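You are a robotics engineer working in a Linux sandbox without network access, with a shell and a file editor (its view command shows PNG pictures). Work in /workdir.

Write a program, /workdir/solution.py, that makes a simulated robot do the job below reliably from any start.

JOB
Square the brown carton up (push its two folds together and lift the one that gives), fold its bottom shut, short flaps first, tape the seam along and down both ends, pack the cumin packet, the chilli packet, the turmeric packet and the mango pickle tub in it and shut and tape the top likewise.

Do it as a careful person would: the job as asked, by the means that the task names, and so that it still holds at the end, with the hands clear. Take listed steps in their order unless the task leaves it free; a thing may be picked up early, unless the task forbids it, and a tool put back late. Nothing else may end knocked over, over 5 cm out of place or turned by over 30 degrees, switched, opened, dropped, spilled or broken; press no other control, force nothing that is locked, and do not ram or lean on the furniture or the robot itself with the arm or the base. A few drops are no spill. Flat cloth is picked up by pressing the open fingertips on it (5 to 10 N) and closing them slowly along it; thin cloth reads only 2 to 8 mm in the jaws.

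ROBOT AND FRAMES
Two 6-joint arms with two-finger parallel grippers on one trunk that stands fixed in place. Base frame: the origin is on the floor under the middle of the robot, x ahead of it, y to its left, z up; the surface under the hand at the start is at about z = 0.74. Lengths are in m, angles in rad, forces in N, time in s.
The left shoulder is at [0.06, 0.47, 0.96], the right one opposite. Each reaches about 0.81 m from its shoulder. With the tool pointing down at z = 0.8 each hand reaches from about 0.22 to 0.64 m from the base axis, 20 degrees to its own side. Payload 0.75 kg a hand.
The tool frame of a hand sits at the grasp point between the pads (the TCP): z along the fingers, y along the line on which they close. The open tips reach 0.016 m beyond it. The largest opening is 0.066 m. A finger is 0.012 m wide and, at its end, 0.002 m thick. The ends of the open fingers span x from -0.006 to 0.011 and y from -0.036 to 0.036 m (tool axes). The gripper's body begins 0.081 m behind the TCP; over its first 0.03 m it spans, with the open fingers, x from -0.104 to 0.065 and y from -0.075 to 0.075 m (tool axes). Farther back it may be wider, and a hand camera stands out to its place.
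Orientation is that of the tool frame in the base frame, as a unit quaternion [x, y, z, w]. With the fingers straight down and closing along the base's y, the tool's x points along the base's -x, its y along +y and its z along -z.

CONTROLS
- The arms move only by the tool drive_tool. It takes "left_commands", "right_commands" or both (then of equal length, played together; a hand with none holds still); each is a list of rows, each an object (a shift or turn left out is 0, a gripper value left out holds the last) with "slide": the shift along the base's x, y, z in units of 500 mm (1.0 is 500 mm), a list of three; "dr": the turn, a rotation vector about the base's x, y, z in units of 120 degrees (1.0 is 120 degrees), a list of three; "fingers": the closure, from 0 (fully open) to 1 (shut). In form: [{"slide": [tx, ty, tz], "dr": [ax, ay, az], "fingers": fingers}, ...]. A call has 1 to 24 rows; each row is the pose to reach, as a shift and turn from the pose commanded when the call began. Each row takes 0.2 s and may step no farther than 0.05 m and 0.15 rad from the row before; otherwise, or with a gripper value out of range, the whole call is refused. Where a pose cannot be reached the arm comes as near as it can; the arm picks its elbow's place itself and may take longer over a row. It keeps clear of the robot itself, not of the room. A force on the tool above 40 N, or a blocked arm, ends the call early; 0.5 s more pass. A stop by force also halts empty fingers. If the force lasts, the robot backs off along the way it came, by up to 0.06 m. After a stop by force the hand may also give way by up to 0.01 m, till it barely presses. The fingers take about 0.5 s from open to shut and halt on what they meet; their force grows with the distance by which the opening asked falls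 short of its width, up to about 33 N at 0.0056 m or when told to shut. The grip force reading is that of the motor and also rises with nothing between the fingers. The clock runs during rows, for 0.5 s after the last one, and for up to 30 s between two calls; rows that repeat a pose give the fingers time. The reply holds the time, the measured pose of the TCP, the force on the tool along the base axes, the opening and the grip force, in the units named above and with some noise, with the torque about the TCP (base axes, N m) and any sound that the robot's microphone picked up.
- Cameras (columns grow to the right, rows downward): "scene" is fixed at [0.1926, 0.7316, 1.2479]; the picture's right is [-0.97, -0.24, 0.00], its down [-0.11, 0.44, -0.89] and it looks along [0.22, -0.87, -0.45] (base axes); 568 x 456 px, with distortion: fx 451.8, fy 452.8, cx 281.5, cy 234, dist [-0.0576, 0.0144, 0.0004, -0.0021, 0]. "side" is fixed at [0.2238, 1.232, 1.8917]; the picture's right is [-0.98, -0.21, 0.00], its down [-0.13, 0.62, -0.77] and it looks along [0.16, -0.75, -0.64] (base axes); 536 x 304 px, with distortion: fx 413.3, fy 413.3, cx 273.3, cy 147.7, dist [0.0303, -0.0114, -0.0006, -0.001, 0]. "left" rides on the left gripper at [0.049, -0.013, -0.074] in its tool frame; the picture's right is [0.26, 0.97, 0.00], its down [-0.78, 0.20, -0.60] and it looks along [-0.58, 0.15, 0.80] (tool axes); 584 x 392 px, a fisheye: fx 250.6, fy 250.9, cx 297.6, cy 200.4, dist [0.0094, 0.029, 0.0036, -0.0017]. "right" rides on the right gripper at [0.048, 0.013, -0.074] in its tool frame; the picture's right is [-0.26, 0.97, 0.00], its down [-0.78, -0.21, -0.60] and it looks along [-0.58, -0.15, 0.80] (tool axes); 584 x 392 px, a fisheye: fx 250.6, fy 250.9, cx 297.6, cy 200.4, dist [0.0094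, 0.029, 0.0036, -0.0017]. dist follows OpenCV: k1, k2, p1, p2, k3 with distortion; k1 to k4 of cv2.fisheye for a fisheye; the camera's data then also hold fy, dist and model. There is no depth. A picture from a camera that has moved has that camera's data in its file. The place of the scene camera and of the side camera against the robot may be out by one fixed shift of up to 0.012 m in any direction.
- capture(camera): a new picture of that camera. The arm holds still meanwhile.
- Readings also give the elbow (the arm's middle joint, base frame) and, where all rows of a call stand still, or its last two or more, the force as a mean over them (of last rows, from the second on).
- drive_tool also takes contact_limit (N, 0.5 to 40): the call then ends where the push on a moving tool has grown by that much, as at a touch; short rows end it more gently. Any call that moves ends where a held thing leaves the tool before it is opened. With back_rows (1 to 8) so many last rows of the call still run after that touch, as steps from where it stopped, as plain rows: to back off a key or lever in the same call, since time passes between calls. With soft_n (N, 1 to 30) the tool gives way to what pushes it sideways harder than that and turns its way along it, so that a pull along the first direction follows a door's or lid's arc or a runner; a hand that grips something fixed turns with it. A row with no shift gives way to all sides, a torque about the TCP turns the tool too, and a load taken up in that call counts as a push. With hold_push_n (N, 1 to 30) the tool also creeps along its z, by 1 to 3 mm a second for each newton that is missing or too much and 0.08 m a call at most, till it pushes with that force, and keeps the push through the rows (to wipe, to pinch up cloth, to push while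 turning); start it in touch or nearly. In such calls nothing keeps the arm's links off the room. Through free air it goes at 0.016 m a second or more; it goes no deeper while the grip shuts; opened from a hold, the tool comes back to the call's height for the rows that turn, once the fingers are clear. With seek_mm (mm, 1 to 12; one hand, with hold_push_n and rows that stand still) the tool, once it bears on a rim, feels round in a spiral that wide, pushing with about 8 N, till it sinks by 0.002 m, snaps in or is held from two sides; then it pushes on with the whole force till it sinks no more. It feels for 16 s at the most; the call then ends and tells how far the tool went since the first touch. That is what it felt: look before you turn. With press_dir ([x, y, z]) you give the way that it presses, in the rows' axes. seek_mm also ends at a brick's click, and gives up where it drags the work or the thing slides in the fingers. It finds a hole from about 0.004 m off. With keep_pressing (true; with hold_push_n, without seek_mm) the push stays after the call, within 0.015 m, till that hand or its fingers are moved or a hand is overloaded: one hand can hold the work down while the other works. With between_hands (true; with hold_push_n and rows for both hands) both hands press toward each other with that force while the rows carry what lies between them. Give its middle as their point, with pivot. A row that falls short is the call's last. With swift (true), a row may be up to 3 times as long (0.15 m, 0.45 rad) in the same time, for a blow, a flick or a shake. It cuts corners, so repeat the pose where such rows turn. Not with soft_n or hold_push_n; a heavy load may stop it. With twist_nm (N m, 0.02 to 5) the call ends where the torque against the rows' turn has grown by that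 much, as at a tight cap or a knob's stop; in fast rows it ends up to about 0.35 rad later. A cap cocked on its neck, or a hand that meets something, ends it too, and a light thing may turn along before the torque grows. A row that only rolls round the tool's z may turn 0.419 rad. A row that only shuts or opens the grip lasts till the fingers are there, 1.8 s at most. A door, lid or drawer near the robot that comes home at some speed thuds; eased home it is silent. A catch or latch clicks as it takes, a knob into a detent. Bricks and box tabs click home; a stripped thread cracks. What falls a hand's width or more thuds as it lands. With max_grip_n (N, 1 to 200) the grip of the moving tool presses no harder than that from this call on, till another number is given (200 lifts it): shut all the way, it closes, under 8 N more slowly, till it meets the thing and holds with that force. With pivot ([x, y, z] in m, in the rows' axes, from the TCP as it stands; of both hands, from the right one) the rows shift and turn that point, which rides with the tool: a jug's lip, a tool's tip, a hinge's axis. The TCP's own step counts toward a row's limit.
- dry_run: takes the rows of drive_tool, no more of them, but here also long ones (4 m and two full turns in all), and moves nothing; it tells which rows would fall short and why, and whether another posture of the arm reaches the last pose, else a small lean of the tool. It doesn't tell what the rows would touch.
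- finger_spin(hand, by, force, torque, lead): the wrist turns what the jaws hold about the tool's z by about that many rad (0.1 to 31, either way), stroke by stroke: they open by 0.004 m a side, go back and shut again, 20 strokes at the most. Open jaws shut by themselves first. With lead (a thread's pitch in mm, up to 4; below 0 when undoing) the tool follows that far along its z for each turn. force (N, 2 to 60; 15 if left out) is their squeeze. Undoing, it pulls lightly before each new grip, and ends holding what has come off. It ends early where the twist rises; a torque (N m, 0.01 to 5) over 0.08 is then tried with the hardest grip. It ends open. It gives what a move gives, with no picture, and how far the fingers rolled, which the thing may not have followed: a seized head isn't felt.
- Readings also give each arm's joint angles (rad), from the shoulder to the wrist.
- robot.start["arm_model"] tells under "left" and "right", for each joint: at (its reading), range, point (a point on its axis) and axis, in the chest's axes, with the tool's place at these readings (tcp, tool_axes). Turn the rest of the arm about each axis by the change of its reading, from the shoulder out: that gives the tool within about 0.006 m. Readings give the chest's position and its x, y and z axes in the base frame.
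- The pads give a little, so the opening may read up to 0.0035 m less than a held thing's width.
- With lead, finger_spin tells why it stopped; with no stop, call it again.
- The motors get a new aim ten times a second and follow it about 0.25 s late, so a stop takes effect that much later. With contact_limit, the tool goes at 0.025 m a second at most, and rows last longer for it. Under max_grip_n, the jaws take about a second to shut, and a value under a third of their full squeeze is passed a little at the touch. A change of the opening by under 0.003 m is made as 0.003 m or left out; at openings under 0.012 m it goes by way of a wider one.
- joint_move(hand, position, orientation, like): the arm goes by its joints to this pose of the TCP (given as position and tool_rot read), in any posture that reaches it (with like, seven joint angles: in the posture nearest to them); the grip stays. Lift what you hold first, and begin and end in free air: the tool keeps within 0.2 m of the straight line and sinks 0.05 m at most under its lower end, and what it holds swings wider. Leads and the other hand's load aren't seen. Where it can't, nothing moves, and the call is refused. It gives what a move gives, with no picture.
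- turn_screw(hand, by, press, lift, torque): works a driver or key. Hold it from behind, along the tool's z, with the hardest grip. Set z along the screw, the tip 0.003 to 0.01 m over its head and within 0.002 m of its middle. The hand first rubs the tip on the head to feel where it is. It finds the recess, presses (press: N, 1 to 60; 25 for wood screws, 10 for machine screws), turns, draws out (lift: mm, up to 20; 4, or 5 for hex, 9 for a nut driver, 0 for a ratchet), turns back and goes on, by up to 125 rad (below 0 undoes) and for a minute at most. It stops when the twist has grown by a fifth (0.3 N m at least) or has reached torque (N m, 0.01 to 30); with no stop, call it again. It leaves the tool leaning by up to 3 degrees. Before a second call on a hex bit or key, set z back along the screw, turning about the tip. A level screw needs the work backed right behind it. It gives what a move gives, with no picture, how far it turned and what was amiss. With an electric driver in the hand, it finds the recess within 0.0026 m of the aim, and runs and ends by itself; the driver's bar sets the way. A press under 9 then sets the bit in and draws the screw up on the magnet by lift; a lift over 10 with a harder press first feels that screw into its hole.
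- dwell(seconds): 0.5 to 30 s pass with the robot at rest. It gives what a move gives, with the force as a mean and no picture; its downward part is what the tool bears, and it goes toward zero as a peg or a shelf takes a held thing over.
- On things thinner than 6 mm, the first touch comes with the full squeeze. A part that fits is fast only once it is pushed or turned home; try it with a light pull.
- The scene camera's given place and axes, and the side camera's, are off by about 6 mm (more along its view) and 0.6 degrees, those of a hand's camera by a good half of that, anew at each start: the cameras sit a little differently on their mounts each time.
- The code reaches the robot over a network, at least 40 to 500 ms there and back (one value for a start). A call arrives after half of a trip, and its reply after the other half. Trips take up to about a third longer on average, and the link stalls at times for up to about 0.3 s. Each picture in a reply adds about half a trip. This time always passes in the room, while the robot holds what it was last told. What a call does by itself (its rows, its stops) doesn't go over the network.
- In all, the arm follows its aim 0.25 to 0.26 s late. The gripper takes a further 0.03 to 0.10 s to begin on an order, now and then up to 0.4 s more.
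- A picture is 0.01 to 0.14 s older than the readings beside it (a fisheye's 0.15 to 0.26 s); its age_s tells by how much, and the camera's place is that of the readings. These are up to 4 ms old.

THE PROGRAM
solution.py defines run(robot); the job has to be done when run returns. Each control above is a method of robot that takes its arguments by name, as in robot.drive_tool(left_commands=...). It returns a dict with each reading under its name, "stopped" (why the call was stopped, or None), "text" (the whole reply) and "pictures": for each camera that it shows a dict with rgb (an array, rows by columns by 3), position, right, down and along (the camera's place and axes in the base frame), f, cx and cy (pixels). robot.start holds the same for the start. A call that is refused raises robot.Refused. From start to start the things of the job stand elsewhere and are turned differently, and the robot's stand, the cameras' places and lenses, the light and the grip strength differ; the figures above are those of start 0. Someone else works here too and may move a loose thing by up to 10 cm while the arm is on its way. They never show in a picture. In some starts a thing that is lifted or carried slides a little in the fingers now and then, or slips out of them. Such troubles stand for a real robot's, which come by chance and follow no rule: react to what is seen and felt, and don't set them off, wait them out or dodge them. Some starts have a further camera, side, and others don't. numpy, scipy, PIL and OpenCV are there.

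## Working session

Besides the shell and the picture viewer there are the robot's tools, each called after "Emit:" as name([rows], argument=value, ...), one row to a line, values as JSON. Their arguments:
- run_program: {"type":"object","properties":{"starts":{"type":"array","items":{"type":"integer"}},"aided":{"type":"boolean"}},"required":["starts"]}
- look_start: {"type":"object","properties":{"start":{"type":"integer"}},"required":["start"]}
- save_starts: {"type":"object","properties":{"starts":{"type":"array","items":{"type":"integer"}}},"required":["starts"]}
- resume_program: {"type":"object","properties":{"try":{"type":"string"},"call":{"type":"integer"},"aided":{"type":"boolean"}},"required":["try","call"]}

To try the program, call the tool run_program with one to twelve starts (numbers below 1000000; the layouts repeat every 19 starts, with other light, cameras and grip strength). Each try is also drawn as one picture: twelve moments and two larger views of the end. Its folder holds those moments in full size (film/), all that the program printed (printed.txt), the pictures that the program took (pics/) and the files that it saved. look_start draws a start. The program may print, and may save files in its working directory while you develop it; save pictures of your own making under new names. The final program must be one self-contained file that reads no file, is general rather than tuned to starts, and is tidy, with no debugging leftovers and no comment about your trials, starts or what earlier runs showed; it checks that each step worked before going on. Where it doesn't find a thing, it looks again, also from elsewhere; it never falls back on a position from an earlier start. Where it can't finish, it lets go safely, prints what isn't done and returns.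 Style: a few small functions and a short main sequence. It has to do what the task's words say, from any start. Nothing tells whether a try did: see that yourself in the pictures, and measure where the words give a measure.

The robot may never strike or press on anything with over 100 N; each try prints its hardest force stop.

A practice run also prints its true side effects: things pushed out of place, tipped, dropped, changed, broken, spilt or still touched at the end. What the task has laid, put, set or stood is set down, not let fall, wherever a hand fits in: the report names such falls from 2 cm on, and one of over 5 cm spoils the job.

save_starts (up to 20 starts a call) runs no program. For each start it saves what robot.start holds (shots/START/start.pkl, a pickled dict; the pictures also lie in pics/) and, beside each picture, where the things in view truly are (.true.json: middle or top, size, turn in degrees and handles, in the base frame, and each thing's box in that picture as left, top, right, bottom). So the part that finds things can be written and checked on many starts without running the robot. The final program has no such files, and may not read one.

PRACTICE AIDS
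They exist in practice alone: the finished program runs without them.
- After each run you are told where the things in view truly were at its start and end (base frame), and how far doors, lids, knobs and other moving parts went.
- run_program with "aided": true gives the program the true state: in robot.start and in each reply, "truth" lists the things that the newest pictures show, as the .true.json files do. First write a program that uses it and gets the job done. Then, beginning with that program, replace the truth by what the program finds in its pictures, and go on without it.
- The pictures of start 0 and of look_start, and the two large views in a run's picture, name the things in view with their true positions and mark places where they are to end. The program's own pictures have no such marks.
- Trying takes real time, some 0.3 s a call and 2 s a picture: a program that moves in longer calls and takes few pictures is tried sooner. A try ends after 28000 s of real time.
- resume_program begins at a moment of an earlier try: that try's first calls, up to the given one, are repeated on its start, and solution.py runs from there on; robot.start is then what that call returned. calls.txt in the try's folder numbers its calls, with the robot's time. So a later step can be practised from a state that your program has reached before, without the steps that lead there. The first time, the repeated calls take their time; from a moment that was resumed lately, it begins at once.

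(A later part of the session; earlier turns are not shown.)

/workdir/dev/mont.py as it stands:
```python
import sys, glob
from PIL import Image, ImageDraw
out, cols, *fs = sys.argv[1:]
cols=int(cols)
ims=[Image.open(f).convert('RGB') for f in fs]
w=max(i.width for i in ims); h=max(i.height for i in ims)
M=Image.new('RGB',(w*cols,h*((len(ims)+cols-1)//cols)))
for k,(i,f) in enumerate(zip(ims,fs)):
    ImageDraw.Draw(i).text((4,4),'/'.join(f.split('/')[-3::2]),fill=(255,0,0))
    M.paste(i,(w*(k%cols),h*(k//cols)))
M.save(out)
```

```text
truly, at the end (base frame, m): brown carton middle [0.359, -0.061, 0.792], turned 156.0 degrees; cumin packet middle [0.444, -0.047, 0.765], turned 148.0 degrees; brown carton inside top [0.391, 0.009, 0.748], turned 156.0 degrees; chilli packet middle [0.323, 0.007, 0.765], turned 164.0 degrees; turmeric packet middle [0.382, -0.019, 0.763], turned 156.0 degrees; mango pickle tub middle [0.403, 0.052, 0.777], turned 88.0 degrees; blue tape gun middle [0.421, -0.261, 0.769], turned 4.0 degrees; brown carton right top flap middle [0.326, 0.04, 0.839], turned to 90.0 degrees (shut 90.0, open 0.0); brown carton back top flap middle [0.401, 0.047, 0.843], turned to 90.3 degrees (shut 90.0, open 0.0); brown carton front top flap middle [0.375, -0.026, 0.843], turned to 90.3 degrees (shut 90.0, open 0.0); brown carton right wall middle [0.29, 0.054, 0.792], turned to 87.4 degrees (shut 90.0, open 0.0); brown carton back wall middle [0.416, 0.082, 0.792], turned to 92.6 degrees (shut 90.0, open 0.0); brown carton left top flap middle [0.45, -0.019, 0.839], turned to 90.0 degrees (shut 90.0, open 0.0); brown carton right bottom flap middle [0.326, 0.04, 0.745], turned to 89.7 degrees (shut 90.0, open 0.0); brown carton left wall middle [0.485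, -0.033, 0.792], turned to 87.4 degrees (shut 90.0, open 0.0); duster middle [0.483, -0.534, 0.76], its own corners [[0.441, -0.571, 0.744], [0.397, -0.514, 0.756], [0.572, -0.511, 0.744], [0.546, -0.57, 0.745]], 24% lying open
truly, parts that move: brown carton left bottom flap turns from 90 (shut) to 0 (open) degrees: 0 at the start, 0 to 128.8 on the way, 89.7 at the end; brown carton back wall turns from 90 (shut) to 0 (open) degrees: 178 at the start, 45 to 178 on the way, 92.6 at the end; brown carton right wall turns from 90 (shut) to 0 (open) degrees: 2 at the start, 2 to 135 on the way, 87.4 at the end; brown carton back top flap turns from 90 (shut) to 0 (open) degrees: 0 at the start, -0.3 to 90.3 on the way, 90.3 at the end; brown carton front bottom flap turns from 90 (shut) to 0 (open) degrees: 0 at the start, -1.5 to 90.3 on the way, 90 at the end; brown carton right top flap turns from 90 (shut) to 0 (open) degrees: -0 at the start, -0 to 131.1 on the way, 90 at the end; brown carton left wall turns from 90 (shut) to 0 (open) degrees: 2 at the start, 2 to 135 on the way, 87.4 at the end; brown carton back bottom flap turns from 90 (shut) to 0 (open) degrees: 0 at the start, -1 to 90.3 on the way, 90 at the end

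start 289: the program ran to its end; ended at 1055 s after 601 calls; force stops 0; side effects: none; picture: runs/082_start289/film.png
truly, at the start (base frame, m): brown carton middle [0.324, 0.039, 0.742], turned -80.0 degrees; cumin packet middle [0.566, 0.149, 0.758], turned -139.0 degrees; brown carton inside top [0.28, 0.032, 0.818], turned -80.0 degrees; chilli packet middle [0.566, 0.027, 0.758], turned -84.0 degrees; turmeric packet middle [0.535, -0.048, 0.758], turned -87.0 degrees; mango pickle tub middle [0.61, -0.126, 0.774], turned 177.0 degrees; brown carton right wall middle [0.354, -0.138, 0.744], turned to 2.0 degrees (shut 90.0, open 0.0); brown carton back wall middle [0.349, -0.108, 0.751], turned to 178.0 degrees (shut 90.0, open 0.0); brown carton right top flap middle [0.438, -0.124, 0.744], turned to -0.0 degrees (shut 90.0, open 0.0); brown carton back top flap middle [0.437, -0.093, 0.751], turned to 0.0 degrees (shut 90.0, open 0.0); blue tape gun middle [0.453, -0.262, 0.769], turned -3.0 degrees; brown carton right bottom flap middle [0.27, -0.152, 0.744], turned to -0.0 degrees (shut 90.0, open 0.0); brown carton back bottom flap middle [0.261, -0.123, 0.751], turned to 0.0 degrees (shut 90.0, open 0.0); brown carton left wall middle [0.319, 0.069, 0.748], turned to 2.0 degrees (shut 90.0, open 0.0); brown carton left top flap middle [0.402, 0.083, 0.748], turned to 0.0 degrees (shut 90.0, open 0.0); brown carton left bottom flap middle [0.235, 0.055, 0.748], turned to 0.0 degrees (shut 90.0, open 0.0)
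truly, at the end (base frame, m): brown carton middle [0.343, -0.055, 0.792], turned 155.0 degrees; cumin packet middle [0.409, -0.034, 0.765], turned 154.0 degrees; brown carton inside top [0.376, 0.015, 0.748], turned 155.0 degrees; chilli packet middle [0.292, 0.019, 0.765], turned 155.0 degrees; turmeric packet middle [0.36, -0.008, 0.763], turned 147.0 degrees; mango pickle tub middle [0.393, 0.059, 0.777], turned -156.0 degrees; brown carton right top flap middle [0.314, 0.044, 0.839], turned to 90.0 degrees (shut 90.0, open 0.0); brown carton back top flap middle [0.392, 0.05, 0.843], turned to 90.3 degrees (shut 90.0, open 0.0); blue tape gun middle [0.465, -0.261, 0.769], turned -2.0 degrees; brown carton right wall middle [0.279, 0.061, 0.792], turned to 89.7 degrees (shut 90.0, open 0.0); brown carton back wall middle [0.408, 0.085, 0.792], turned to 90.3 degrees (shut 90.0, open 0.0); brown carton front top flap middle [0.36, -0.02, 0.843], turned to 90.3 degrees (shut 90.0, open 0.0); brown carton left top flap middle [0.438, -0.014, 0.839], turned to 90.0 degrees (shut 90.0, open 0.0); brown carton right bottom flap middle [0.314, 0.044, 0.745], turned to 89.7 degrees (shut 90.0, open 0.0); duster middle [0.433, -0.534, 0.76], its own corners [[0.391, -0.571, 0.744], [0.347, -0.514, 0.756], [0.522, -0.511, 0.744], [0.496, -0.57, 0.745]], 24% lying open; brown carton back bottom flap middle [0.392, 0.05, 0.742], turned to 90.0 degrees (shut 90.0, open 0.0)
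truly, parts that move: brown carton right wall turns from 90 (shut) to 0 (open) degrees: 2 at the start, 2 to 135 on the way, 89.7 at the end; brown carton back wall turns from 90 (shut) to 0 (open) degrees: 178 at the start, 45 to 178 on the way, 90.3 at the end; brown carton right top flap turns from 90 (shut) to 0 (open) degrees: -0 at the start, -0 to 131.9 on the way, 90 at the end; brown carton back top flap turns from 90 (shut) to 0 (open) degrees: 0 at the start, -1.8 to 90.3 on the way, 90.3 at the end; brown carton right bottom flap turns from 90 (shut) to 0 (open) degrees: -0 at the start, -0 to 133.1 on the way, 89.7 at the end; brown carton back bottom flap turns from 90 (shut) to 0 (open) degrees: 0 at the start, -0.8 to 90.3 on the way, 90 at the end; brown carton left wall turns from 90 (shut) to 0 (open) degrees: 2 at the start, 2 to 135 on the way, 89.7 at the end; brown carton left top flap turns from 90 (shut) to 0 (open) degrees: 0 at the start, 0 to 131.4 on the way, 90 at the end
pack the mango pickle tub: the mango pickle tub does not go down
tape the seam: the tape tore at the far edge
tape the seam: the tape tore at the far edge

start 290: the program ran to its end; ended at 892 s after 492 calls; force stops 0; side effects: none; picture: runs/082_start290/film.png
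truly, at the start (base frame, m): brown carton middle [0.346, 0.079, 0.742], turned -76.0 degrees; cumin packet middle [0.599, 0.145, 0.758], turned -59.0 degrees; brown carton inside top [0.302, 0.068, 0.818], turned -76.0 degrees; chilli packet middle [0.58, 0.056, 0.758], turned -83.0 degrees; turmeric packet middle [0.586, -0.029, 0.758], turned -115.0 degrees; mango pickle tub middle [0.603, -0.152, 0.774], turned -28.0 degrees; brown carton left top flap middle [0.421, 0.128, 0.748], turned to 0.0 degrees (shut 90.0, open 0.0); brown carton left wall middle [0.338, 0.108, 0.748], turned to 2.0 degrees (shut 90.0, open 0.0); brown carton back bottom flap middle [0.295, -0.088, 0.751], turned to 0.0 degrees (shut 90.0, open 0.0); brown carton front top flap middle [0.432, 0.1, 0.742], turned to 0.0 degrees (shut 90.0, open 0.0); brown carton right bottom flap middle [0.306, -0.116, 0.744], turned to -0.0 degrees (shut 90.0, open 0.0); brown carton back wall middle [0.382, -0.067, 0.751], turned to 178.0 degrees (shut 90.0, open 0.0); brown carton right wall middle [0.389, -0.096, 0.744], turned to 2.0 degrees (shut 90.0, open 0.0); brown carton left bottom flap middle [0.256, 0.088, 0.748], turned to 0.0 degrees (shut 90.0, open 0.0); brown carton front bottom flap middle [0.259, 0.057, 0.742], turned to 0.0 degrees (shut 90.0, open 0.0); brown carton back top flap middle [0.468, -0.045, 0.751], turned to 0.0 degrees (shut 90.0, open 0.0)
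truly, at the end (base frame, m): brown carton middle [0.355, -0.056, 0.792], turned 155.0 degrees; cumin packet middle [0.434, -0.04, 0.765], turned 147.0 degrees; brown carton inside top [0.387, 0.013, 0.748], turned 155.0 degrees; chilli packet middle [0.315, 0.014, 0.765], turned 162.0 degrees; turmeric packet middle [0.373, -0.016, 0.761], turned 155.0 degrees; mango pickle tub middle [0.538, -0.148, 0.774], turned -31.0 degrees; blue tape gun middle [0.417, -0.286, 0.769], turned 8.0 degrees; brown carton right top flap middle [0.324, 0.043, 0.839], turned to 90.0 degrees (shut 90.0, open 0.0); brown carton back top flap middle [0.401, 0.049, 0.843], turned to 90.3 degrees (shut 90.0, open 0.0); brown carton right wall middle [0.289, 0.059, 0.792], turned to 89.1 degrees (shut 90.0, open 0.0); brown carton back wall middle [0.417, 0.084, 0.792], turned to 90.9 degrees (shut 90.0, open 0.0); brown carton front top flap middle [0.371, -0.022, 0.843], turned to 90.3 degrees (shut 90.0, open 0.0); brown carton left top flap middle [0.448, -0.015, 0.839], turned to 90.0 degrees (shut 90.0, open 0.0); brown carton right bottom flap middle [0.324, 0.043, 0.745], turned to 89.7 degrees (shut 90.0, open 0.0); brown carton back bottom flap middle [0.401, 0.049, 0.742], turned to 90.0 degrees (shut 90.0, open 0.0); duster middle [0.483, -0.534, 0.76], its own corners [[0.441, -0.571, 0.744], [0.398, -0.513, 0.756], [0.572, -0.51, 0.744], [0.546, -0.57, 0.745]], 24% lying open
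truly, parts that move: brown carton left top flap turns from 90 (shut) to 0 (open) degrees: 0 at the start, 0 to 129.7 on the way, 90 at the end; brown carton left wall turns from 90 (shut) to 0 (open) degrees: 2 at the start, 2 to 135 on the way, 89.1 at the end; brown carton back bottom flap turns from 90 (shut) to 0 (open) degrees: 0 at the start, -1.2 to 90.3 on the way, 90 at the end; brown carton front top flap turns from 90 (shut) to 0 (open) degrees: 0 at the start, -1.5 to 90.3 on the way, 90.3 at the end; brown carton right bottom flap turns from 90 (shut) to 0 (open) degrees: -0 at the start, -0 to 131.9 on the way, 89.7 at the end; brown carton back wall turns from 90 (shut) to 0 (open) degrees: 178 at the start, 45 to 178 on the way, 90.9 at the end; brown carton right wall turns from 90 (shut) to 0 (open) degrees: 2 at the start, 2 to 135 on the way, 89.1 at the end; brown carton left bottom flap turns from 90 (shut) to 0 (open) degrees: 0 at the start, 0 to 130.9 on the way, 89.7 at the end
pack the mango pickle tub: the mango pickle tub is not where it was

start 291: the program ran to its end; ended at 1014 s after 503 calls; force stops 0; side effects: none; picture: runs/082_start291/film.png
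truly, at the start (base frame, m): brown carton middle [0.382, 0.168, 0.742], turned -86.0 degrees; cumin packet middle [0.656, 0.212, 0.758], turned -86.0 degrees; brown carton inside top [0.337, 0.165, 0.818], turned -86.0 degrees; chilli packet middle [0.622, 0.136, 0.758], turned -97.0 degrees; turmeric packet middle [0.589, 0.006, 0.758], turned -173.0 degrees; mango pickle tub middle [0.582, 0.294, 0.774], turned 81.0 degrees; brown carton back wall middle [0.392, 0.019, 0.751], turned to 178.0 degrees (shut 90.0, open 0.0); brown carton back bottom flap middle [0.303, 0.013, 0.751], turned to 0.0 degrees (shut 90.0, open 0.0); brown carton right wall middle [0.394, -0.012, 0.744], turned to 2.0 degrees (shut 90.0, open 0.0); brown carton right bottom flap middle [0.309, -0.017, 0.744], turned to -0.0 degrees (shut 90.0, open 0.0); brown carton back top flap middle [0.48, 0.025, 0.751], turned to 0.0 degrees (shut 90.0, open 0.0); brown carton front bottom flap middle [0.293, 0.162, 0.742], turned to 0.0 degrees (shut 90.0, open 0.0); blue tape gun middle [0.464, -0.166, 0.769], turned 3.0 degrees; brown carton left wall middle [0.38, 0.198, 0.748], turned to 2.0 degrees (shut 90.0, open 0.0); brown carton left bottom flap middle [0.295, 0.193, 0.748], turned to 0.0 degrees (shut 90.0, open 0.0); brown carton front top flap middle [0.47, 0.174, 0.742], turned to 0.0 degrees (shut 90.0, open 0.0)
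truly, at the end (base frame, m): brown carton middle [0.353, -0.019, 0.792], turned 155.0 degrees; cumin packet middle [0.44, -0.005, 0.765], turned 147.0 degrees; brown carton inside top [0.385, 0.051, 0.748], turned 155.0 degrees; chilli packet middle [0.32, 0.051, 0.765], turned 166.0 degrees; turmeric packet middle [0.377, 0.02, 0.763], turned 156.0 degrees; mango pickle tub middle [0.408, 0.094, 0.777], turned 169.0 degrees; brown carton right top flap middle [0.322, 0.081, 0.839], turned to 90.0 degrees (shut 90.0, open 0.0); brown carton back top flap middle [0.399, 0.087, 0.843], turned to 90.3 degrees (shut 90.0, open 0.0); brown carton right wall middle [0.287, 0.097, 0.792], turned to 89.0 degrees (shut 90.0, open 0.0); brown carton back wall middle [0.416, 0.122, 0.792], turned to 91.0 degrees (shut 90.0, open 0.0); blue tape gun middle [0.465, -0.168, 0.769], turned 3.0 degrees; duster middle [0.483, -0.434, 0.76], its own corners [[0.441, -0.471, 0.744], [0.397, -0.413, 0.756], [0.572, -0.41, 0.744], [0.546, -0.47, 0.745]], 24% lying open; brown carton front top flap middle [0.369, 0.016, 0.843], turned to 90.2 degrees (shut 90.0, open 0.0); brown carton right bottom flap middle [0.322, 0.081, 0.745], turned to 89.7 degrees (shut 90.0, open 0.0); brown carton left top flap middle [0.446, 0.022, 0.839], turned to 90.0 degrees (shut 90.0, open 0.0); brown carton back bottom flap middle [0.399, 0.087, 0.742], turned to 90.0 degrees (shut 90.0, open 0.0)
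truly, parts that move: brown carton back wall turns from 90 (shut) to 0 (open) degrees: 178 at the start, 45 to 178 on the way, 91 at the end; brown carton back bottom flap turns from 90 (shut) to 0 (open) degrees: 0 at the start, -1 to 90.3 on the way, 90 at the end; brown carton right wall turns from 90 (shut) to 0 (open) degrees: 2 at the start, 2 to 135 on the way, 89 at the end; brown carton right bottom flap turns from 90 (shut) to 0 (open) degrees: -0 at the start, -0 to 132.8 on the way, 89.7 at the end; brown carton back top flap turns from 90 (shut) to 0 (open) degrees: 0 at the start, -1 to 90.3 on the way, 90.3 at the end; brown carton front bottom flap turns from 90 (shut) to 0 (open) degrees: 0 at the start, -0.9 to 90.3 on the way, 90 at the end; brown carton left wall turns from 90 (shut) to 0 (open) degrees: 2 at the start, 2 to 135 on the way, 89 at the end; brown carton left bottom flap turns from 90 (shut) to 0 (open) degrees: 0 at the start, 0 to 131.4 on the way, 89.7 at the end
pack the turmeric packet: stopped in row 3 (left hand): the held thing left the tool; the commanded pose is now the measured one

start 292: the program ran to its end; ended at 932 s after 509 calls; force stops 0; side effects: none; picture: runs/082_start292/film.png
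truly, at the start (base frame, m): brown carton middle [0.385, 0.17, 0.742], turned -90.0 degrees; cumin packet middle [0.66, 0.272, 0.758], turned 174.0 degrees; brown carton inside top [0.34, 0.17, 0.818], turned -90.0 degrees; chilli packet middle [0.571, 0.189, 0.758], turned -115.0 degrees; turmeric packet middle [0.636, 0.065, 0.758], turned 107.0 degrees; mango pickle tub middle [0.633, -0.111, 0.774], turned 52.0 degrees; brown carton back wall middle [0.385, 0.02, 0.751], turned to 178.0 degrees (shut 90.0, open 0.0); brown carton right wall middle [0.385, -0.01, 0.744], turned to 2.0 degrees (shut 90.0, open 0.0); brown carton right bottom flap middle [0.3, -0.01, 0.744], turned to -0.0 degrees (shut 90.0, open 0.0); brown carton back bottom flap middle [0.296, 0.02, 0.751], turned to 0.0 degrees (shut 90.0, open 0.0); blue tape gun middle [0.419, -0.167, 0.769], turned 0.0 degrees; brown carton back top flap middle [0.474, 0.02, 0.751], turned to 0.0 degrees (shut 90.0, open 0.0); brown carton front bottom flap middle [0.296, 0.17, 0.742], turned to 0.0 degrees (shut 90.0, open 0.0); brown carton left wall middle [0.385, 0.2, 0.748], turned to 2.0 degrees (shut 90.0, open 0.0); brown carton left bottom flap middle [0.3, 0.2, 0.748], turned to 0.0 degrees (shut 90.0, open 0.0); brown carton left top flap middle [0.47, 0.2, 0.748], turned to 0.0 degrees (shut 90.0, open 0.0)
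truly, at the end (base frame, m): brown carton middle [0.367, -0.012, 0.792], turned 157.0 degrees; cumin packet middle [0.446, 0.009, 0.765], turned 158.0 degrees; brown carton inside top [0.396, 0.059, 0.748], turned 157.0 degrees; chilli packet middle [0.32, 0.059, 0.765], turned 165.0 degrees; turmeric packet middle [0.384, 0.03, 0.761], turned -22.0 degrees; mango pickle tub middle [0.408, 0.1, 0.777], turned 78.0 degrees; brown carton right top flap middle [0.331, 0.088, 0.839], turned to 90.0 degrees (shut 90.0, open 0.0); brown carton back top flap middle [0.405, 0.097, 0.843], turned to 90.3 degrees (shut 90.0, open 0.0); brown carton right wall middle [0.295, 0.102, 0.792], turned to 87.4 degrees (shut 90.0, open 0.0); brown carton back wall middle [0.42, 0.133, 0.792], turned to 92.6 degrees (shut 90.0, open 0.0); blue tape gun middle [0.422, -0.168, 0.769], turned -2.0 degrees; brown carton front top flap middle [0.382, 0.024, 0.843], turned to 90.2 degrees (shut 90.0, open 0.0); duster middle [0.483, -0.434, 0.76], its own corners [[0.441, -0.471, 0.744], [0.397, -0.414, 0.756], [0.572, -0.411, 0.744], [0.546, -0.47, 0.745]], 24% lying open; brown carton right bottom flap middle [0.331, 0.088, 0.745], turned to 89.7 degrees (shut 90.0, open 0.0); brown carton left top flap middle [0.456, 0.033, 0.839], turned to 90.0 degrees (shut 90.0, open 0.0); brown carton back bottom flap middle [0.405, 0.097, 0.742], turned to 90.0 degrees (shut 90.0, open 0.0)
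truly, parts that move: brown carton back wall turns from 90 (shut) to 0 (open) degrees: 178 at the start, 45 to 178 on the way, 92.6 at the end; brown carton right wall turns from 90 (shut) to 0 (open) degrees: 2 at the start, 2 to 135 on the way, 87.4 at the end; brown carton right bottom flap turns from 90 (shut) to 0 (open) degrees: -0 at the start, -0 to 133.4 on the way, 89.7 at the end; brown carton back bottom flap turns from 90 (shut) to 0 (open) degrees: 0 at the start, -1.1 to 90.3 on the way, 90 at the end; brown carton back top flap turns from 90 (shut) to 0 (open) degrees: 0 at the start, -0.8 to 90.3 on the way, 90.3 at the end; brown carton front bottom flap turns from 90 (shut) to 0 (open) degrees: 0 at the start, -0.9 to 90.3 on the way, 90 at the end; brown carton left wall turns from 90 (shut) to 0 (open) degrees: 2 at the start, 2 to 135 on the way, 87.4 at the end; brown carton left bottom flap turns from 90 (shut) to 0 (open) degrees: 0 at the start, 0 to 128.7 on the way, 89.7 at the end

start 293: the program ran to its end; ended at 1143 s after 570 calls; force stops 0; side effects: none; picture: runs/082_start293/film.png
truly, at the start (base frame, m): brown carton middle [0.385, 0.02, 0.742], turned -90.0 degrees; cumin packet middle [0.585, 0.07, 0.758], turned -87.0 degrees; brown carton inside top [0.34, 0.02, 0.818], turned -90.0 degrees; chilli packet middle [0.585, -0.013, 0.758], turned -89.0 degrees; turmeric packet middle [0.585, -0.097, 0.758], turned -93.0 degrees; mango pickle tub middle [0.654, -0.184, 0.774], turned 30.0 degrees; brown carton back wall middle [0.385, -0.13, 0.751], turned to 178.0 degrees (shut 90.0, open 0.0); brown carton back bottom flap middle [0.296, -0.13, 0.751], turned to 0.0 degrees (shut 90.0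, open 0.0); blue tape gun middle [0.419, -0.317, 0.769], turned 0.0 degrees; brown carton back top flap middle [0.474, -0.13, 0.751], turned to 0.0 degrees (shut 90.0, open 0.0); brown carton front bottom flap middle [0.296, 0.02, 0.742], turned to 0.0 degrees (shut 90.0, open 0.0); brown carton left bottom flap middle [0.3, 0.05, 0.748], turned to 0.0 degrees (shut 90.0, open 0.0); brown carton left wall middle [0.385, 0.05, 0.748], turned to 2.0 degrees (shut 90.0, open 0.0); brown carton front top flap middle [0.474, 0.02, 0.742], turned to 0.0 degrees (shut 90.0, open 0.0); brown carton left top flap middle [0.47, 0.05, 0.748], turned to 0.0 degrees (shut 90.0, open 0.0)
truly, at the end (base frame, m): brown carton middle [0.365, -0.06, 0.792], turned 156.0 degrees; cumin packet middle [0.45, -0.046, 0.765], turned 147.0 degrees; brown carton inside top [0.396, 0.01, 0.748], turned 156.0 degrees; chilli packet middle [0.328, 0.01, 0.765], turned 167.0 degrees; turmeric packet middle [0.39, -0.02, 0.763], turned 151.0 degrees; mango pickle tub middle [0.415, 0.054, 0.777], turned 65.0 degrees; blue tape gun middle [0.416, -0.318, 0.769], turned 1.0 degrees; brown carton right top flap middle [0.332, 0.04, 0.839], turned to 90.0 degrees (shut 90.0, open 0.0); brown carton back top flap middle [0.408, 0.047, 0.843], turned to 90.3 degrees (shut 90.0, open 0.0); brown carton right wall middle [0.296, 0.054, 0.792], turned to 88.3 degrees (shut 90.0, open 0.0); brown carton front top flap middle [0.381, -0.025, 0.843], turned to 90.3 degrees (shut 90.0, open 0.0); brown carton back wall middle [0.423, 0.082, 0.792], turned to 91.7 degrees (shut 90.0, open 0.0); brown carton left top flap middle [0.457, -0.018, 0.839], turned to 90.0 degrees (shut 90.0, open 0.0); brown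 carton right bottom flap middle [0.332, 0.04, 0.745], turned to 89.7 degrees (shut 90.0, open 0.0); brown carton back bottom flap middle [0.408, 0.047, 0.742], turned to 90.0 degrees (shut 90.0, open 0.0); brown carton left wall middle [0.492, -0.032, 0.792], turned to 88.3 degrees (shut 90.0, open 0.0)
truly, parts that move: brown carton back wall turns from 90 (shut) to 0 (open) degrees: 178 at the start, 45 to 178 on the way, 91.7 at the end; brown carton back bottom flap turns from 90 (shut) to 0 (open) degrees: 0 at the start, -1.4 to 90.3 on the way, 90 at the end; brown carton back top flap turns from 90 (shut) to 0 (open) degrees: 0 at the start, -1.7 to 90.3 on the way, 90.3 at the end; brown carton front bottom flap turns from 90 (shut) to 0 (open) degrees: 0 at the start, -1.4 to 90.3 on the way, 90 at the end; brown carton left bottom flap turns from 90 (shut) to 0 (open) degrees: 0 at the start, 0 to 133.3 on the way, 89.7 at the end; brown carton left wall turns from 90 (shut) to 0 (open) degrees: 2 at the start, 2 to 135 on the way, 88.3 at the end; brown carton front top flap turns from 90 (shut) to 0 (open) degrees: 0 at the start, -1.7 to 90.3 on the way, 90.3 at the end; brown carton left top flap turns from 90 (shut) to 0 (open) degrees: 0 at the start, 0 to 130.7 on the way, 90 at the end
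pack the cumin packet: the cumin packet is not where it was
pack the mango pickle tub: stopped in row 4 (right hand): the held thing left the tool; the commanded pose is now the measured one
tape the seam: stopped in row 12 (right hand): the held thing left the tool; the commanded pose is now the measured one

start 294: the program ran to its end; ended at 897 s after 494 calls; force stops 0; side effects: none; picture: runs/082_start294/film.png
truly, at the start (base frame, m): brown carton middle [0.358, 0.088, 0.742], turned -85.0 degrees; cumin packet middle [0.652, 0.127, 0.758], turned -105.0 degrees; brown carton inside top [0.313, 0.084, 0.818], turned -85.0 degrees; chilli packet middle [0.534, 0.051, 0.758], turned -10.0 degrees; turmeric packet middle [0.632, -0.064, 0.758], turned -106.0 degrees; mango pickle tub middle [0.654, -0.153, 0.774], turned -9.0 degrees; mister bottle middle [0.34, -0.788, 0.81], turned -90.0 degrees; mister pump middle [0.359, -0.935, 0.817], turned -90.0 degrees; mister board middle [0.325, -0.85, 0.786], turned -90.0 degrees; brown carton left wall middle [0.355, 0.118, 0.748], turned to 2.0 degrees (shut 90.0, open 0.0); brown carton left top flap middle [0.44, 0.126, 0.748], turned to 0.0 degrees (shut 90.0, open 0.0); duster middle [0.483, -0.534, 0.76], its own corners [[0.441, -0.571, 0.744], [0.397, -0.514, 0.756], [0.572, -0.511, 0.744], [0.546, -0.57, 0.745]], 24% lying open; brown carton front top flap middle [0.446, 0.097, 0.742], turned to 0.0 degrees (shut 90.0, open 0.0); brown carton left bottom flap middle [0.27, 0.111, 0.748], turned to 0.0 degrees (shut 90.0, open 0.0); orange tray middle [0.535, -0.85, 0.757], turned -90.0 degrees; brown carton front bottom flap middle [0.269, 0.08, 0.742], turned to 0.0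 degrees (shut 90.0, open 0.0)
truly, at the end (base frame, m): brown carton middle [0.361, -0.06, 0.792], turned 155.0 degrees; brown carton inside top [0.393, 0.01, 0.748], turned 155.0 degrees; chilli packet middle [0.319, 0.013, 0.765], turned -14.0 degrees; turmeric packet middle [0.377, -0.018, 0.761], turned 155.0 degrees; mango pickle tub middle [0.408, 0.057, 0.777], turned 24.0 degrees; blue tape gun middle [0.423, -0.262, 0.769], turned 1.0 degrees; brown carton right top flap middle [0.33, 0.039, 0.839], turned to 90.0 degrees (shut 90.0, open 0.0); brown carton back top flap middle [0.408, 0.046, 0.843], turned to 90.3 degrees (shut 90.0, open 0.0); brown carton right wall middle [0.295, 0.055, 0.792], turned to 89.3 degrees (shut 90.0, open 0.0); brown carton front top flap middle [0.377, -0.025, 0.843], turned to 90.3 degrees (shut 90.0, open 0.0); brown carton back wall middle [0.424, 0.08, 0.792], turned to 90.7 degrees (shut 90.0, open 0.0); brown carton left top flap middle [0.454, -0.019, 0.839], turned to 90.0 degrees (shut 90.0, open 0.0); brown carton right bottom flap middle [0.33, 0.039, 0.745], turned to 89.7 degrees (shut 90.0, open 0.0); brown carton back bottom flap middle [0.408, 0.046, 0.742], turned to 90.0 degrees (shut 90.0, open 0.0); duster middle [0.483, -0.534, 0.76], its own corners [[0.441, -0.571, 0.744], [0.397, -0.514, 0.756], [0.572, -0.511, 0.744], [0.546, -0.57, 0.745]], 24% lying open; brown carton left wall middle [0.489, -0.035, 0.792], turned to 89.3 degrees (shut 90.0, open 0.0)
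truly, parts that move: brown carton left wall turns from 90 (shut) to 0 (open) degrees: 2 at the start, 2 to 135 on the way, 89.3 at the end; brown carton left top flap turns from 90 (shut) to 0 (open) degrees: 0 at the start, 0 to 130 on the way, 90 at the end; brown carton front top flap turns from 90 (shut) to 0 (open) degrees: 0 at the start, -1.9 to 90.3 on the way, 90.3 at the end; brown carton left bottom flap turns from 90 (shut) to 0 (open) degrees: 0 at the start, 0 to 132.2 on the way, 89.7 at the end; brown carton front bottom flap turns from 90 (shut) to 0 (open) degrees: 0 at the start, -1 to 90.3 on the way, 90 at the end; brown carton back bottom flap turns from 90 (shut) to 0 (open) degrees: 0 at the start, -1 to 90.3 on the way, 90 at the end; brown carton back wall turns from 90 (shut) to 0 (open) degrees: 178 at the start, 45 to 178 on the way, 90.7 at the end; brown carton back top flap turns from 90 (shut) to 0 (open) degrees: 0 at the start, -1 to 90.3 on the way, 90.3 at the end
```

```bash
cd /workdir; grep -n "^def \|^class " src/70_packing.py src/30_things.py src/20_camera.py; sed -n '/^def pack(/,$p' src/70_packing.py; sed -n '/^def rough_pose/,$p' src/30_things.py; ls runs/082_start290/pics | grep png | awk -F_ '$1>400 && $1<490' | tr '\n' ' '
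```

```text
src/70_packing.py:6:def hand_points():
src/70_packing.py:15:def clearance(points, blocks):
src/70_packing.py:21:def grasp_pose(thing, grasp, back=0.0, up=0.0):
src/70_packing.py:31:def grasp_cost(thing, hand, grasp, others):
src/70_packing.py:47:def plan_grasp(thing, others, grasps, hands=HANDS):
src/70_packing.py:52:def approach(rig, thing, hand, grasp):
src/70_packing.py:67:def holds(rig, thing, hand):
src/70_packing.py:71:def grip(rig, thing, hand, grasp):
src/70_packing.py:82:def let_go(rig, thing, hand, grasp, up=0.0):
src/70_packing.py:87:def plan_slide(thing, others, leftmost):
src/70_packing.py:108:def draw_near(rig, thing, others, leftmost):
src/70_packing.py:128:def inside(box, hand, along, across, up):
src/70_packing.py:135:def place(rig, box, thing, hand, along, across, to_end=False):
src/70_packing.py:152:def push_aside(rig, hand, over, along, across):
src/70_packing.py:163:def along_inside(rig, box, thing):
src/70_packing.py:174:def carry(rig, box, thing, hand, grasp, spot):
src/70_packing.py:191:def pack(rig, box, thing, goods, gun, spot, leftmost):
src/30_things.py:13:def slab(x, y, z):
src/30_things.py:18:def disc(x, y, radius, z):
src/30_things.py:23:class Thing:
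src/30_things.py:61:class Packet(Thing):
src/30_things.py:71:class Tub(Thing):
src/30_things.py:80:class Gun(Thing):
src/30_things.py:89:def carton_blocks(corner=90.0, upper=(0, 0, 0, 0), lower=(0, 0, 0, 0)):
src/30_things.py:106:class LyingCarton(Thing):
src/30_things.py:133:class Carton(Thing):
src/30_things.py:211:def rough_pose(thing, outlines):
src/30_things.py:228:def recognise(rig, thing, cameras, enough=1.35, **options):
src/30_things.py:240:def viewpoint(hand, target, heading, elevation, distance=0.4, spin=0, aside=14):
src/30_things.py:248:def survey(rig, target, *view):
src/30_things.py:257:def search(rig, *things, first=0, **options):
src/30_things.py:266:def locate(rig, *things, **options):
src/30_things.py:271:def calibrate(rig, flat):
src/20_camera.py:3:class Camera:
src/20_camera.py:48:def grid(x, y, z, step):
src/20_camera.py:52:class Outline:
src/20_camera.py:87:def block(centre, axes, size):
src/20_camera.py:92:def placed(blocks, p, R):
src/20_camera.py:96:def struck(blocks, origin, points):
src/20_camera.py:105:def silhouette(blocks, origin):
src/20_camera.py:120:def misfit(outline, blocks, changes, gate):
src/20_camera.py:138:def fit(rig, shape, guess, spread, outlines, wobble=WOBBLE, learn=False):
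def pack(rig, box, thing, goods, gun, spot, leftmost):
    """Puts one thing into the carton at a spot of its floor; the other goods still lie on the table.

    leftmost is as far as the thing may be slid toward the table's edge."""
    others = [box, gun, *goods]
    for slides_left in (2, 1, 0):
        locate(rig, thing, *goods)
        cost, hand, grasp = plan_grasp(thing, others, thing.grasps)
        if cost < (12, 8, 5)[slides_left]:
            approach(rig, thing, hand, grasp)
            grip(rig, thing, hand, grasp)
            return carry(rig, box, thing, hand, grasp, spot)
        if slides_left:
            draw_near(rig, thing, others, leftmost)
            locate(rig, box)
    raise Stopped(f'the {thing.name} lies too awkwardly')


def rough_pose(thing, outlines):
    """How well and where the thing's plan best matches a top view made of the pictures."""
    table = grid((0.14, 0.76), (-0.48, 0.48), TABLE, CELL)
    votes = np.array([o.camera.sample(o.vote, table + Z * z) for o in outlines for z in thing.levels])
    view = np.where(votes.min(0) < -0.5, -1, votes.max(0))
    span = int(np.abs(thing.plan()[:, :2]).sum(2).max() * 1.5 / CELL) + 6
    cells = grid(*[(-span * CELL, (span + 0.5) * CELL)] * 2, 0, CELL)
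    plan = np.float32(struck(thing.plan(), Z * 100, cells.reshape(-1, 3))).reshape(cells.shape[:2])
    border = cv2.dilate(plan, np.ones((9, 9))) - cv2.dilate(plan, np.ones((3, 3)))
    pattern, best = plan / plan.sum() - border / border.sum(), (-np.inf,)
    for yaw in thing.turns:
        turned = cv2.warpAffine(pattern, cv2.getRotationMatrix2D((span, span), -yaw, 1), plan.shape)
        score = cv2.filter2D(view, -1, turned, borderType=cv2.BORDER_REPLICATE) / 2
        best = max(best, (score.max(), *table.reshape(-1, 3)[score.argmax(), :2], yaw))
    return best[0], best[1:]


def recognise(rig, thing, cameras, enough=1.35, **options):
    """Takes the thing's pose from the pictures; tells whether it was found in them."""
    outlines = [thing.outline(camera) for camera in cameras]
    for _ in thing.forms():
        score, pose = rough_pose(thing, outlines)
        pose, share = thing.fit(rig, outlines, pose, **options)
        if min(score, share) > enough / 3 and score + share > enough:
            thing.found(pose, outlines)
            return True
    return False


def viewpoint(hand, target, heading, elevation, distance=0.4, spin=0, aside=14):
    """A pose from which the hand's camera sees the target, so many degrees aside from the fingers' way."""
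    R = leaning(turn(Z, SIDE[hand] * heading) @ X, 90 - aside - elevation)
    sight = R @ turn(Y, -aside) @ Z
    R = turn(sight, SIDE[hand] * spin) @ R
    return in_reach(hand, target - sight * distance - R @ [0.049, 0, -0.074], R)


def survey(rig, target, *view):
    """Pictures from both hands."""
    try:
        rig.travel(*both(viewpoint, (target, *view)), fingers=dict(left=0, right=0))
    except Stopped:
        withdraw(rig)
    return [rig.look(hand) for hand in HANDS]


def search(rig, *things, first=0, **options):
    """Looks for things, from other places while one is missing; gives those that were not found."""
    for view in VIEWS[first:] + VIEWS[:first]:
        if things:
            cameras = survey(rig, np.mean([thing.middle + Z * max(thing.levels) * 0.7 for thing in things], 0), *view)
            things = [thing for thing in things if not recognise(rig, thing, cameras, **options)]
    return things


def locate(rig, *things, **options):
    for thing in search(rig, *things, **options):
        raise Failed(f'the {thing.name} was not found')


def calibrate(rig, flat):
    """Finds the errors of the joints' readings and of the cameras from many views of the flat carton."""
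    for _ in range(2):
        locate(rig, flat, wobble=WOBBLE * 8)
        target = flat.at(0, -WIDTH / 2)
        outlines = [flat.outline(camera) for view in CALIBRATION_VIEWS for camera in survey(rig, target, *view)]
        pose, share = flat.fit(rig, outlines, [*flat.middle[:2], flat.yaw], learn=True)
        if share > 0.7:
            return flat.moved(pose[:2], pose[2])
        rig.calibrate(BIAS_SPREAD * 0, np.diag(BIAS_SPREAD ** -2))
    raise Failed('the cameras could not be calibrated')


412_left.png 413_right.png 415_left.png 416_right.png 418_left.png 419_right.png 424_right.png 429_left.png 430_right.png 432_left.png 433_right.png 441_left.png 442_right.png 459_left.png 460_right.png 470_left.png 471_right.png 481_left.png 482_right.png 484_left.png 485_right.png 489_right.png 
```

```bash
cd /workdir && sed -n '52,80p;160,189p' src/70_packing.py; sed -n '1,80p' src/30_things.py; P=runs/082_start290/pics; python3 dev/mont.py tmp/m.png 3 $P/418_left.png $P/419_right.png $P/424_right.png $P/430_right.png $P/432_left.png $P/433_right.png
```

```text
def approach(rig, thing, hand, grasp):
    """Takes the open hand close to the thing and aims anew from there."""
    park(rig, HANDS[hand == 'left'])
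    rig.travel(**{hand: [in_reach(hand, *grasp_pose(thing, grasp, 0.05, 0.17))]}, fingers={hand: 0})
    rig.go(hand, grasp_pose(thing, grasp, 0.05, 0.04), grasp_pose(thing, grasp, 0.05))
    middle, yaw = thing.middle, thing.yaw
    seen = recognise(rig, thing, [rig.look(hand)], 1.1, wobble=CLOSE)
    if not seen:
        rig.go(hand, in_reach(hand, *grasp_pose(thing, grasp, 0.03, 0.1)))
        seen = recognise(rig, thing, [rig.look(hand)], 1.1)
    if not seen or np.linalg.norm(thing.middle - middle) > 0.025:
        raise Stopped(f'the {thing.name} is not where it was')
    thing.yaw = yaw if isinstance(thing, Tub) else yaw + (thing.yaw - yaw + 90) % 180 - 90


def holds(rig, thing, hand):
    return -0.016 < rig.arm[hand].opening - thing.width < 0.006


def grip(rig, thing, hand, grasp):
    arm = rig.arm[hand]
    rig.go(hand, grasp_pose(thing, grasp, 0.04))
    rig.go(hand, grasp_pose(thing, grasp), step=0.012)
    if arm.p[2] > arm.aim[0][2] + 0.009:
        raise Stopped(f'a finger came down on the {thing.name}')
    rig.go(hand, fingers=1, free=False, max_grip_n=15)
    if not holds(rig, thing, hand):
        raise Stopped(f'the {thing.name} was missed')

    rig.go(hand, over(0, near, 0.043), fingers=0.3, free=False)


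def along_inside(rig, box, thing):
    """Looks down into the carton: how far along the seam the thing lies, or nan if it doesn't show."""
    floor = grid((-0.1, 0.1), (-0.07, 0.07), thing.levels[-1] + 0.0075, CELL)
    for view in ((85, 63), (55, 62)):
        seen = [floor[camera.sample(thing.outline(camera).vote, floor @ box.axes.T + box.middle) > 0]
                for camera in survey(rig, box.at(z=-0.05), *view)]
        if max(map(len, seen)) * CELL ** 2 > 0.0007:
            return np.vstack(seen)[:, 0].mean()
    return np.nan


def carry(rig, box, thing, hand, grasp, spot):
    """Lifts the gripped thing into the carton; if that is stopped, it goes back to where it lay."""
    try:
        rig.go(hand, grasp_pose(thing, grasp, 0, 0.03), step=0.012)
        rig.go(hand, in_reach(hand, *grasp_pose(thing, grasp, 0.03, 0.12)))
        if not holds(rig, thing, hand):
            raise Stopped(f'the {thing.name} slipped')
        place(rig, box, thing, hand, *spot)
    except Failed:
        if rig.arm[hand].shut and holds(rig, thing, hand):
            draw_back(rig, hand, 1.02)
            rig.travel(**{hand: [in_reach(hand, *grasp_pose(thing, grasp, 0, up)) for up in (0.24, 0.12)]})
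            rig.go(hand, grasp_pose(thing, grasp, 0, 0.02), grasp_pose(thing, grasp), free=False, step=0.012)
            let_go(rig, thing, hand, grasp)
        raise

# ---------------------------------------------------------------- the things

LENGTH, WIDTH, HEIGHT, FLAP, CARD = 0.21, 0.15, 0.101, 0.076, 0.0035
PACKET = np.array([0.085, 0.048, 0.036])
TUB_RADIUS, TUB_HEIGHT = 0.026, 0.068

# Ranges of warmth and of greenness.
TINTS = {'carton': ((0.2, 1.5), (-0.2, 0.3)), 'tape gun': ((-2.0, -0.35), (-0.5, 0.25)), 'tape': ((0.75, 3.0), (-0.3, 0.8)),
         'cumin packet': ((-0.7, 0.3), (0.24, 2.0)), 'chilli packet': ((0.2, 2.5), (-2.5, -0.28)),
         'turmeric packet': ((0.4, 3.0), (0.42, 2.0)), 'mango pickle tub': ((1.1, 3.0), (-0.4, 0.35))}


def slab(x, y, z):
    """An upright block between pairs of coordinates."""
    return block(np.mean([x, y, z], 1), np.eye(3), np.ptp([x, y, z], axis=1))


def disc(x, y, radius, z):
    size = 2 * radius * np.cos(np.pi / 12), 2 * radius * np.sin(np.pi / 12), np.ptp(z)
    return [block([x, y, np.mean(z)], turn(Z, angle), size) for angle in range(0, 180, 30)]


class Thing:
    """Something on the table: its tinted blocks, the heights at which they show its plan, and where it was last seen."""

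    def __init__(self, name, parts, levels, turns=range(0, 180, 6)):
        self.name, self.parts, self.levels, self.turns = name, np.array(parts), levels, turns
        self.middle, self.yaw = np.array([0.45, 0.0, TABLE]), 0.0

    @property
    def axes(self):
        return turn(Z, self.yaw)

    def at(self, x=0.0, y=0.0, z=0.0):
        return self.middle + self.axes @ [x, y, z]

    def moved(self, middle, yaw):
        self.middle, self.yaw = np.append(middle[:2], TABLE), yaw

    def found(self, pose, outlines):
        self.moved(pose[:2], pose[2])

    def outline(self, camera):
        return Outline(camera, TINTS[self.name], isinstance(self, (Packet, Tub)))

    def bulk(self):
        return block(self.middle + Z * self.size[2] / 2, self.axes, self.size)

    def plan(self):
        return self.parts

    def forms(self):
        """Takes on each form that the thing may have, the expected one first and last."""
        yield

    def fit(self, rig, outlines, pose, **options):
        """Refines a pose (x, y, yaw); gives it with the share of the outline that was found."""
        return fit(rig, lambda v: placed(self.parts, [*v[:2], TABLE], turn(Z, v[2])), pose, [0.02, 0.02, 8], outlines, **options)


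class Packet(Thing):
    """A packet lying along x, held with the fingertips at a height. A grasp is how far ahead of the middle they go,
    the way they come from, and the hand's lean, roll and skew."""
    size, width, height = PACKET, PACKET[1], 0.022
    grasps = list(product([0.016], (0, 180), (18, 25, 32, 39), (-12, 0, 12), (-10, 0, 10)))

    def __init__(self, name):
        super().__init__(name, [block(Z * PACKET[2] / 2, np.eye(3), PACKET)], (0.004, 0.032))


class Tub(Thing):
    """The tub, known by its lid."""
    size, width, height = (0.047, 0.047, TUB_HEIGHT), 2 * TUB_RADIUS, 0.046
    grasps = list(product([0.004], range(0, 360, 10), [25], [0], [0]))

    def __init__(self, name):
        super().__init__(name, disc(0, 0, TUB_RADIUS, (TUB_HEIGHT - 0.016, TUB_HEIGHT)), (0.06,), [0])


class Gun(Thing):
```

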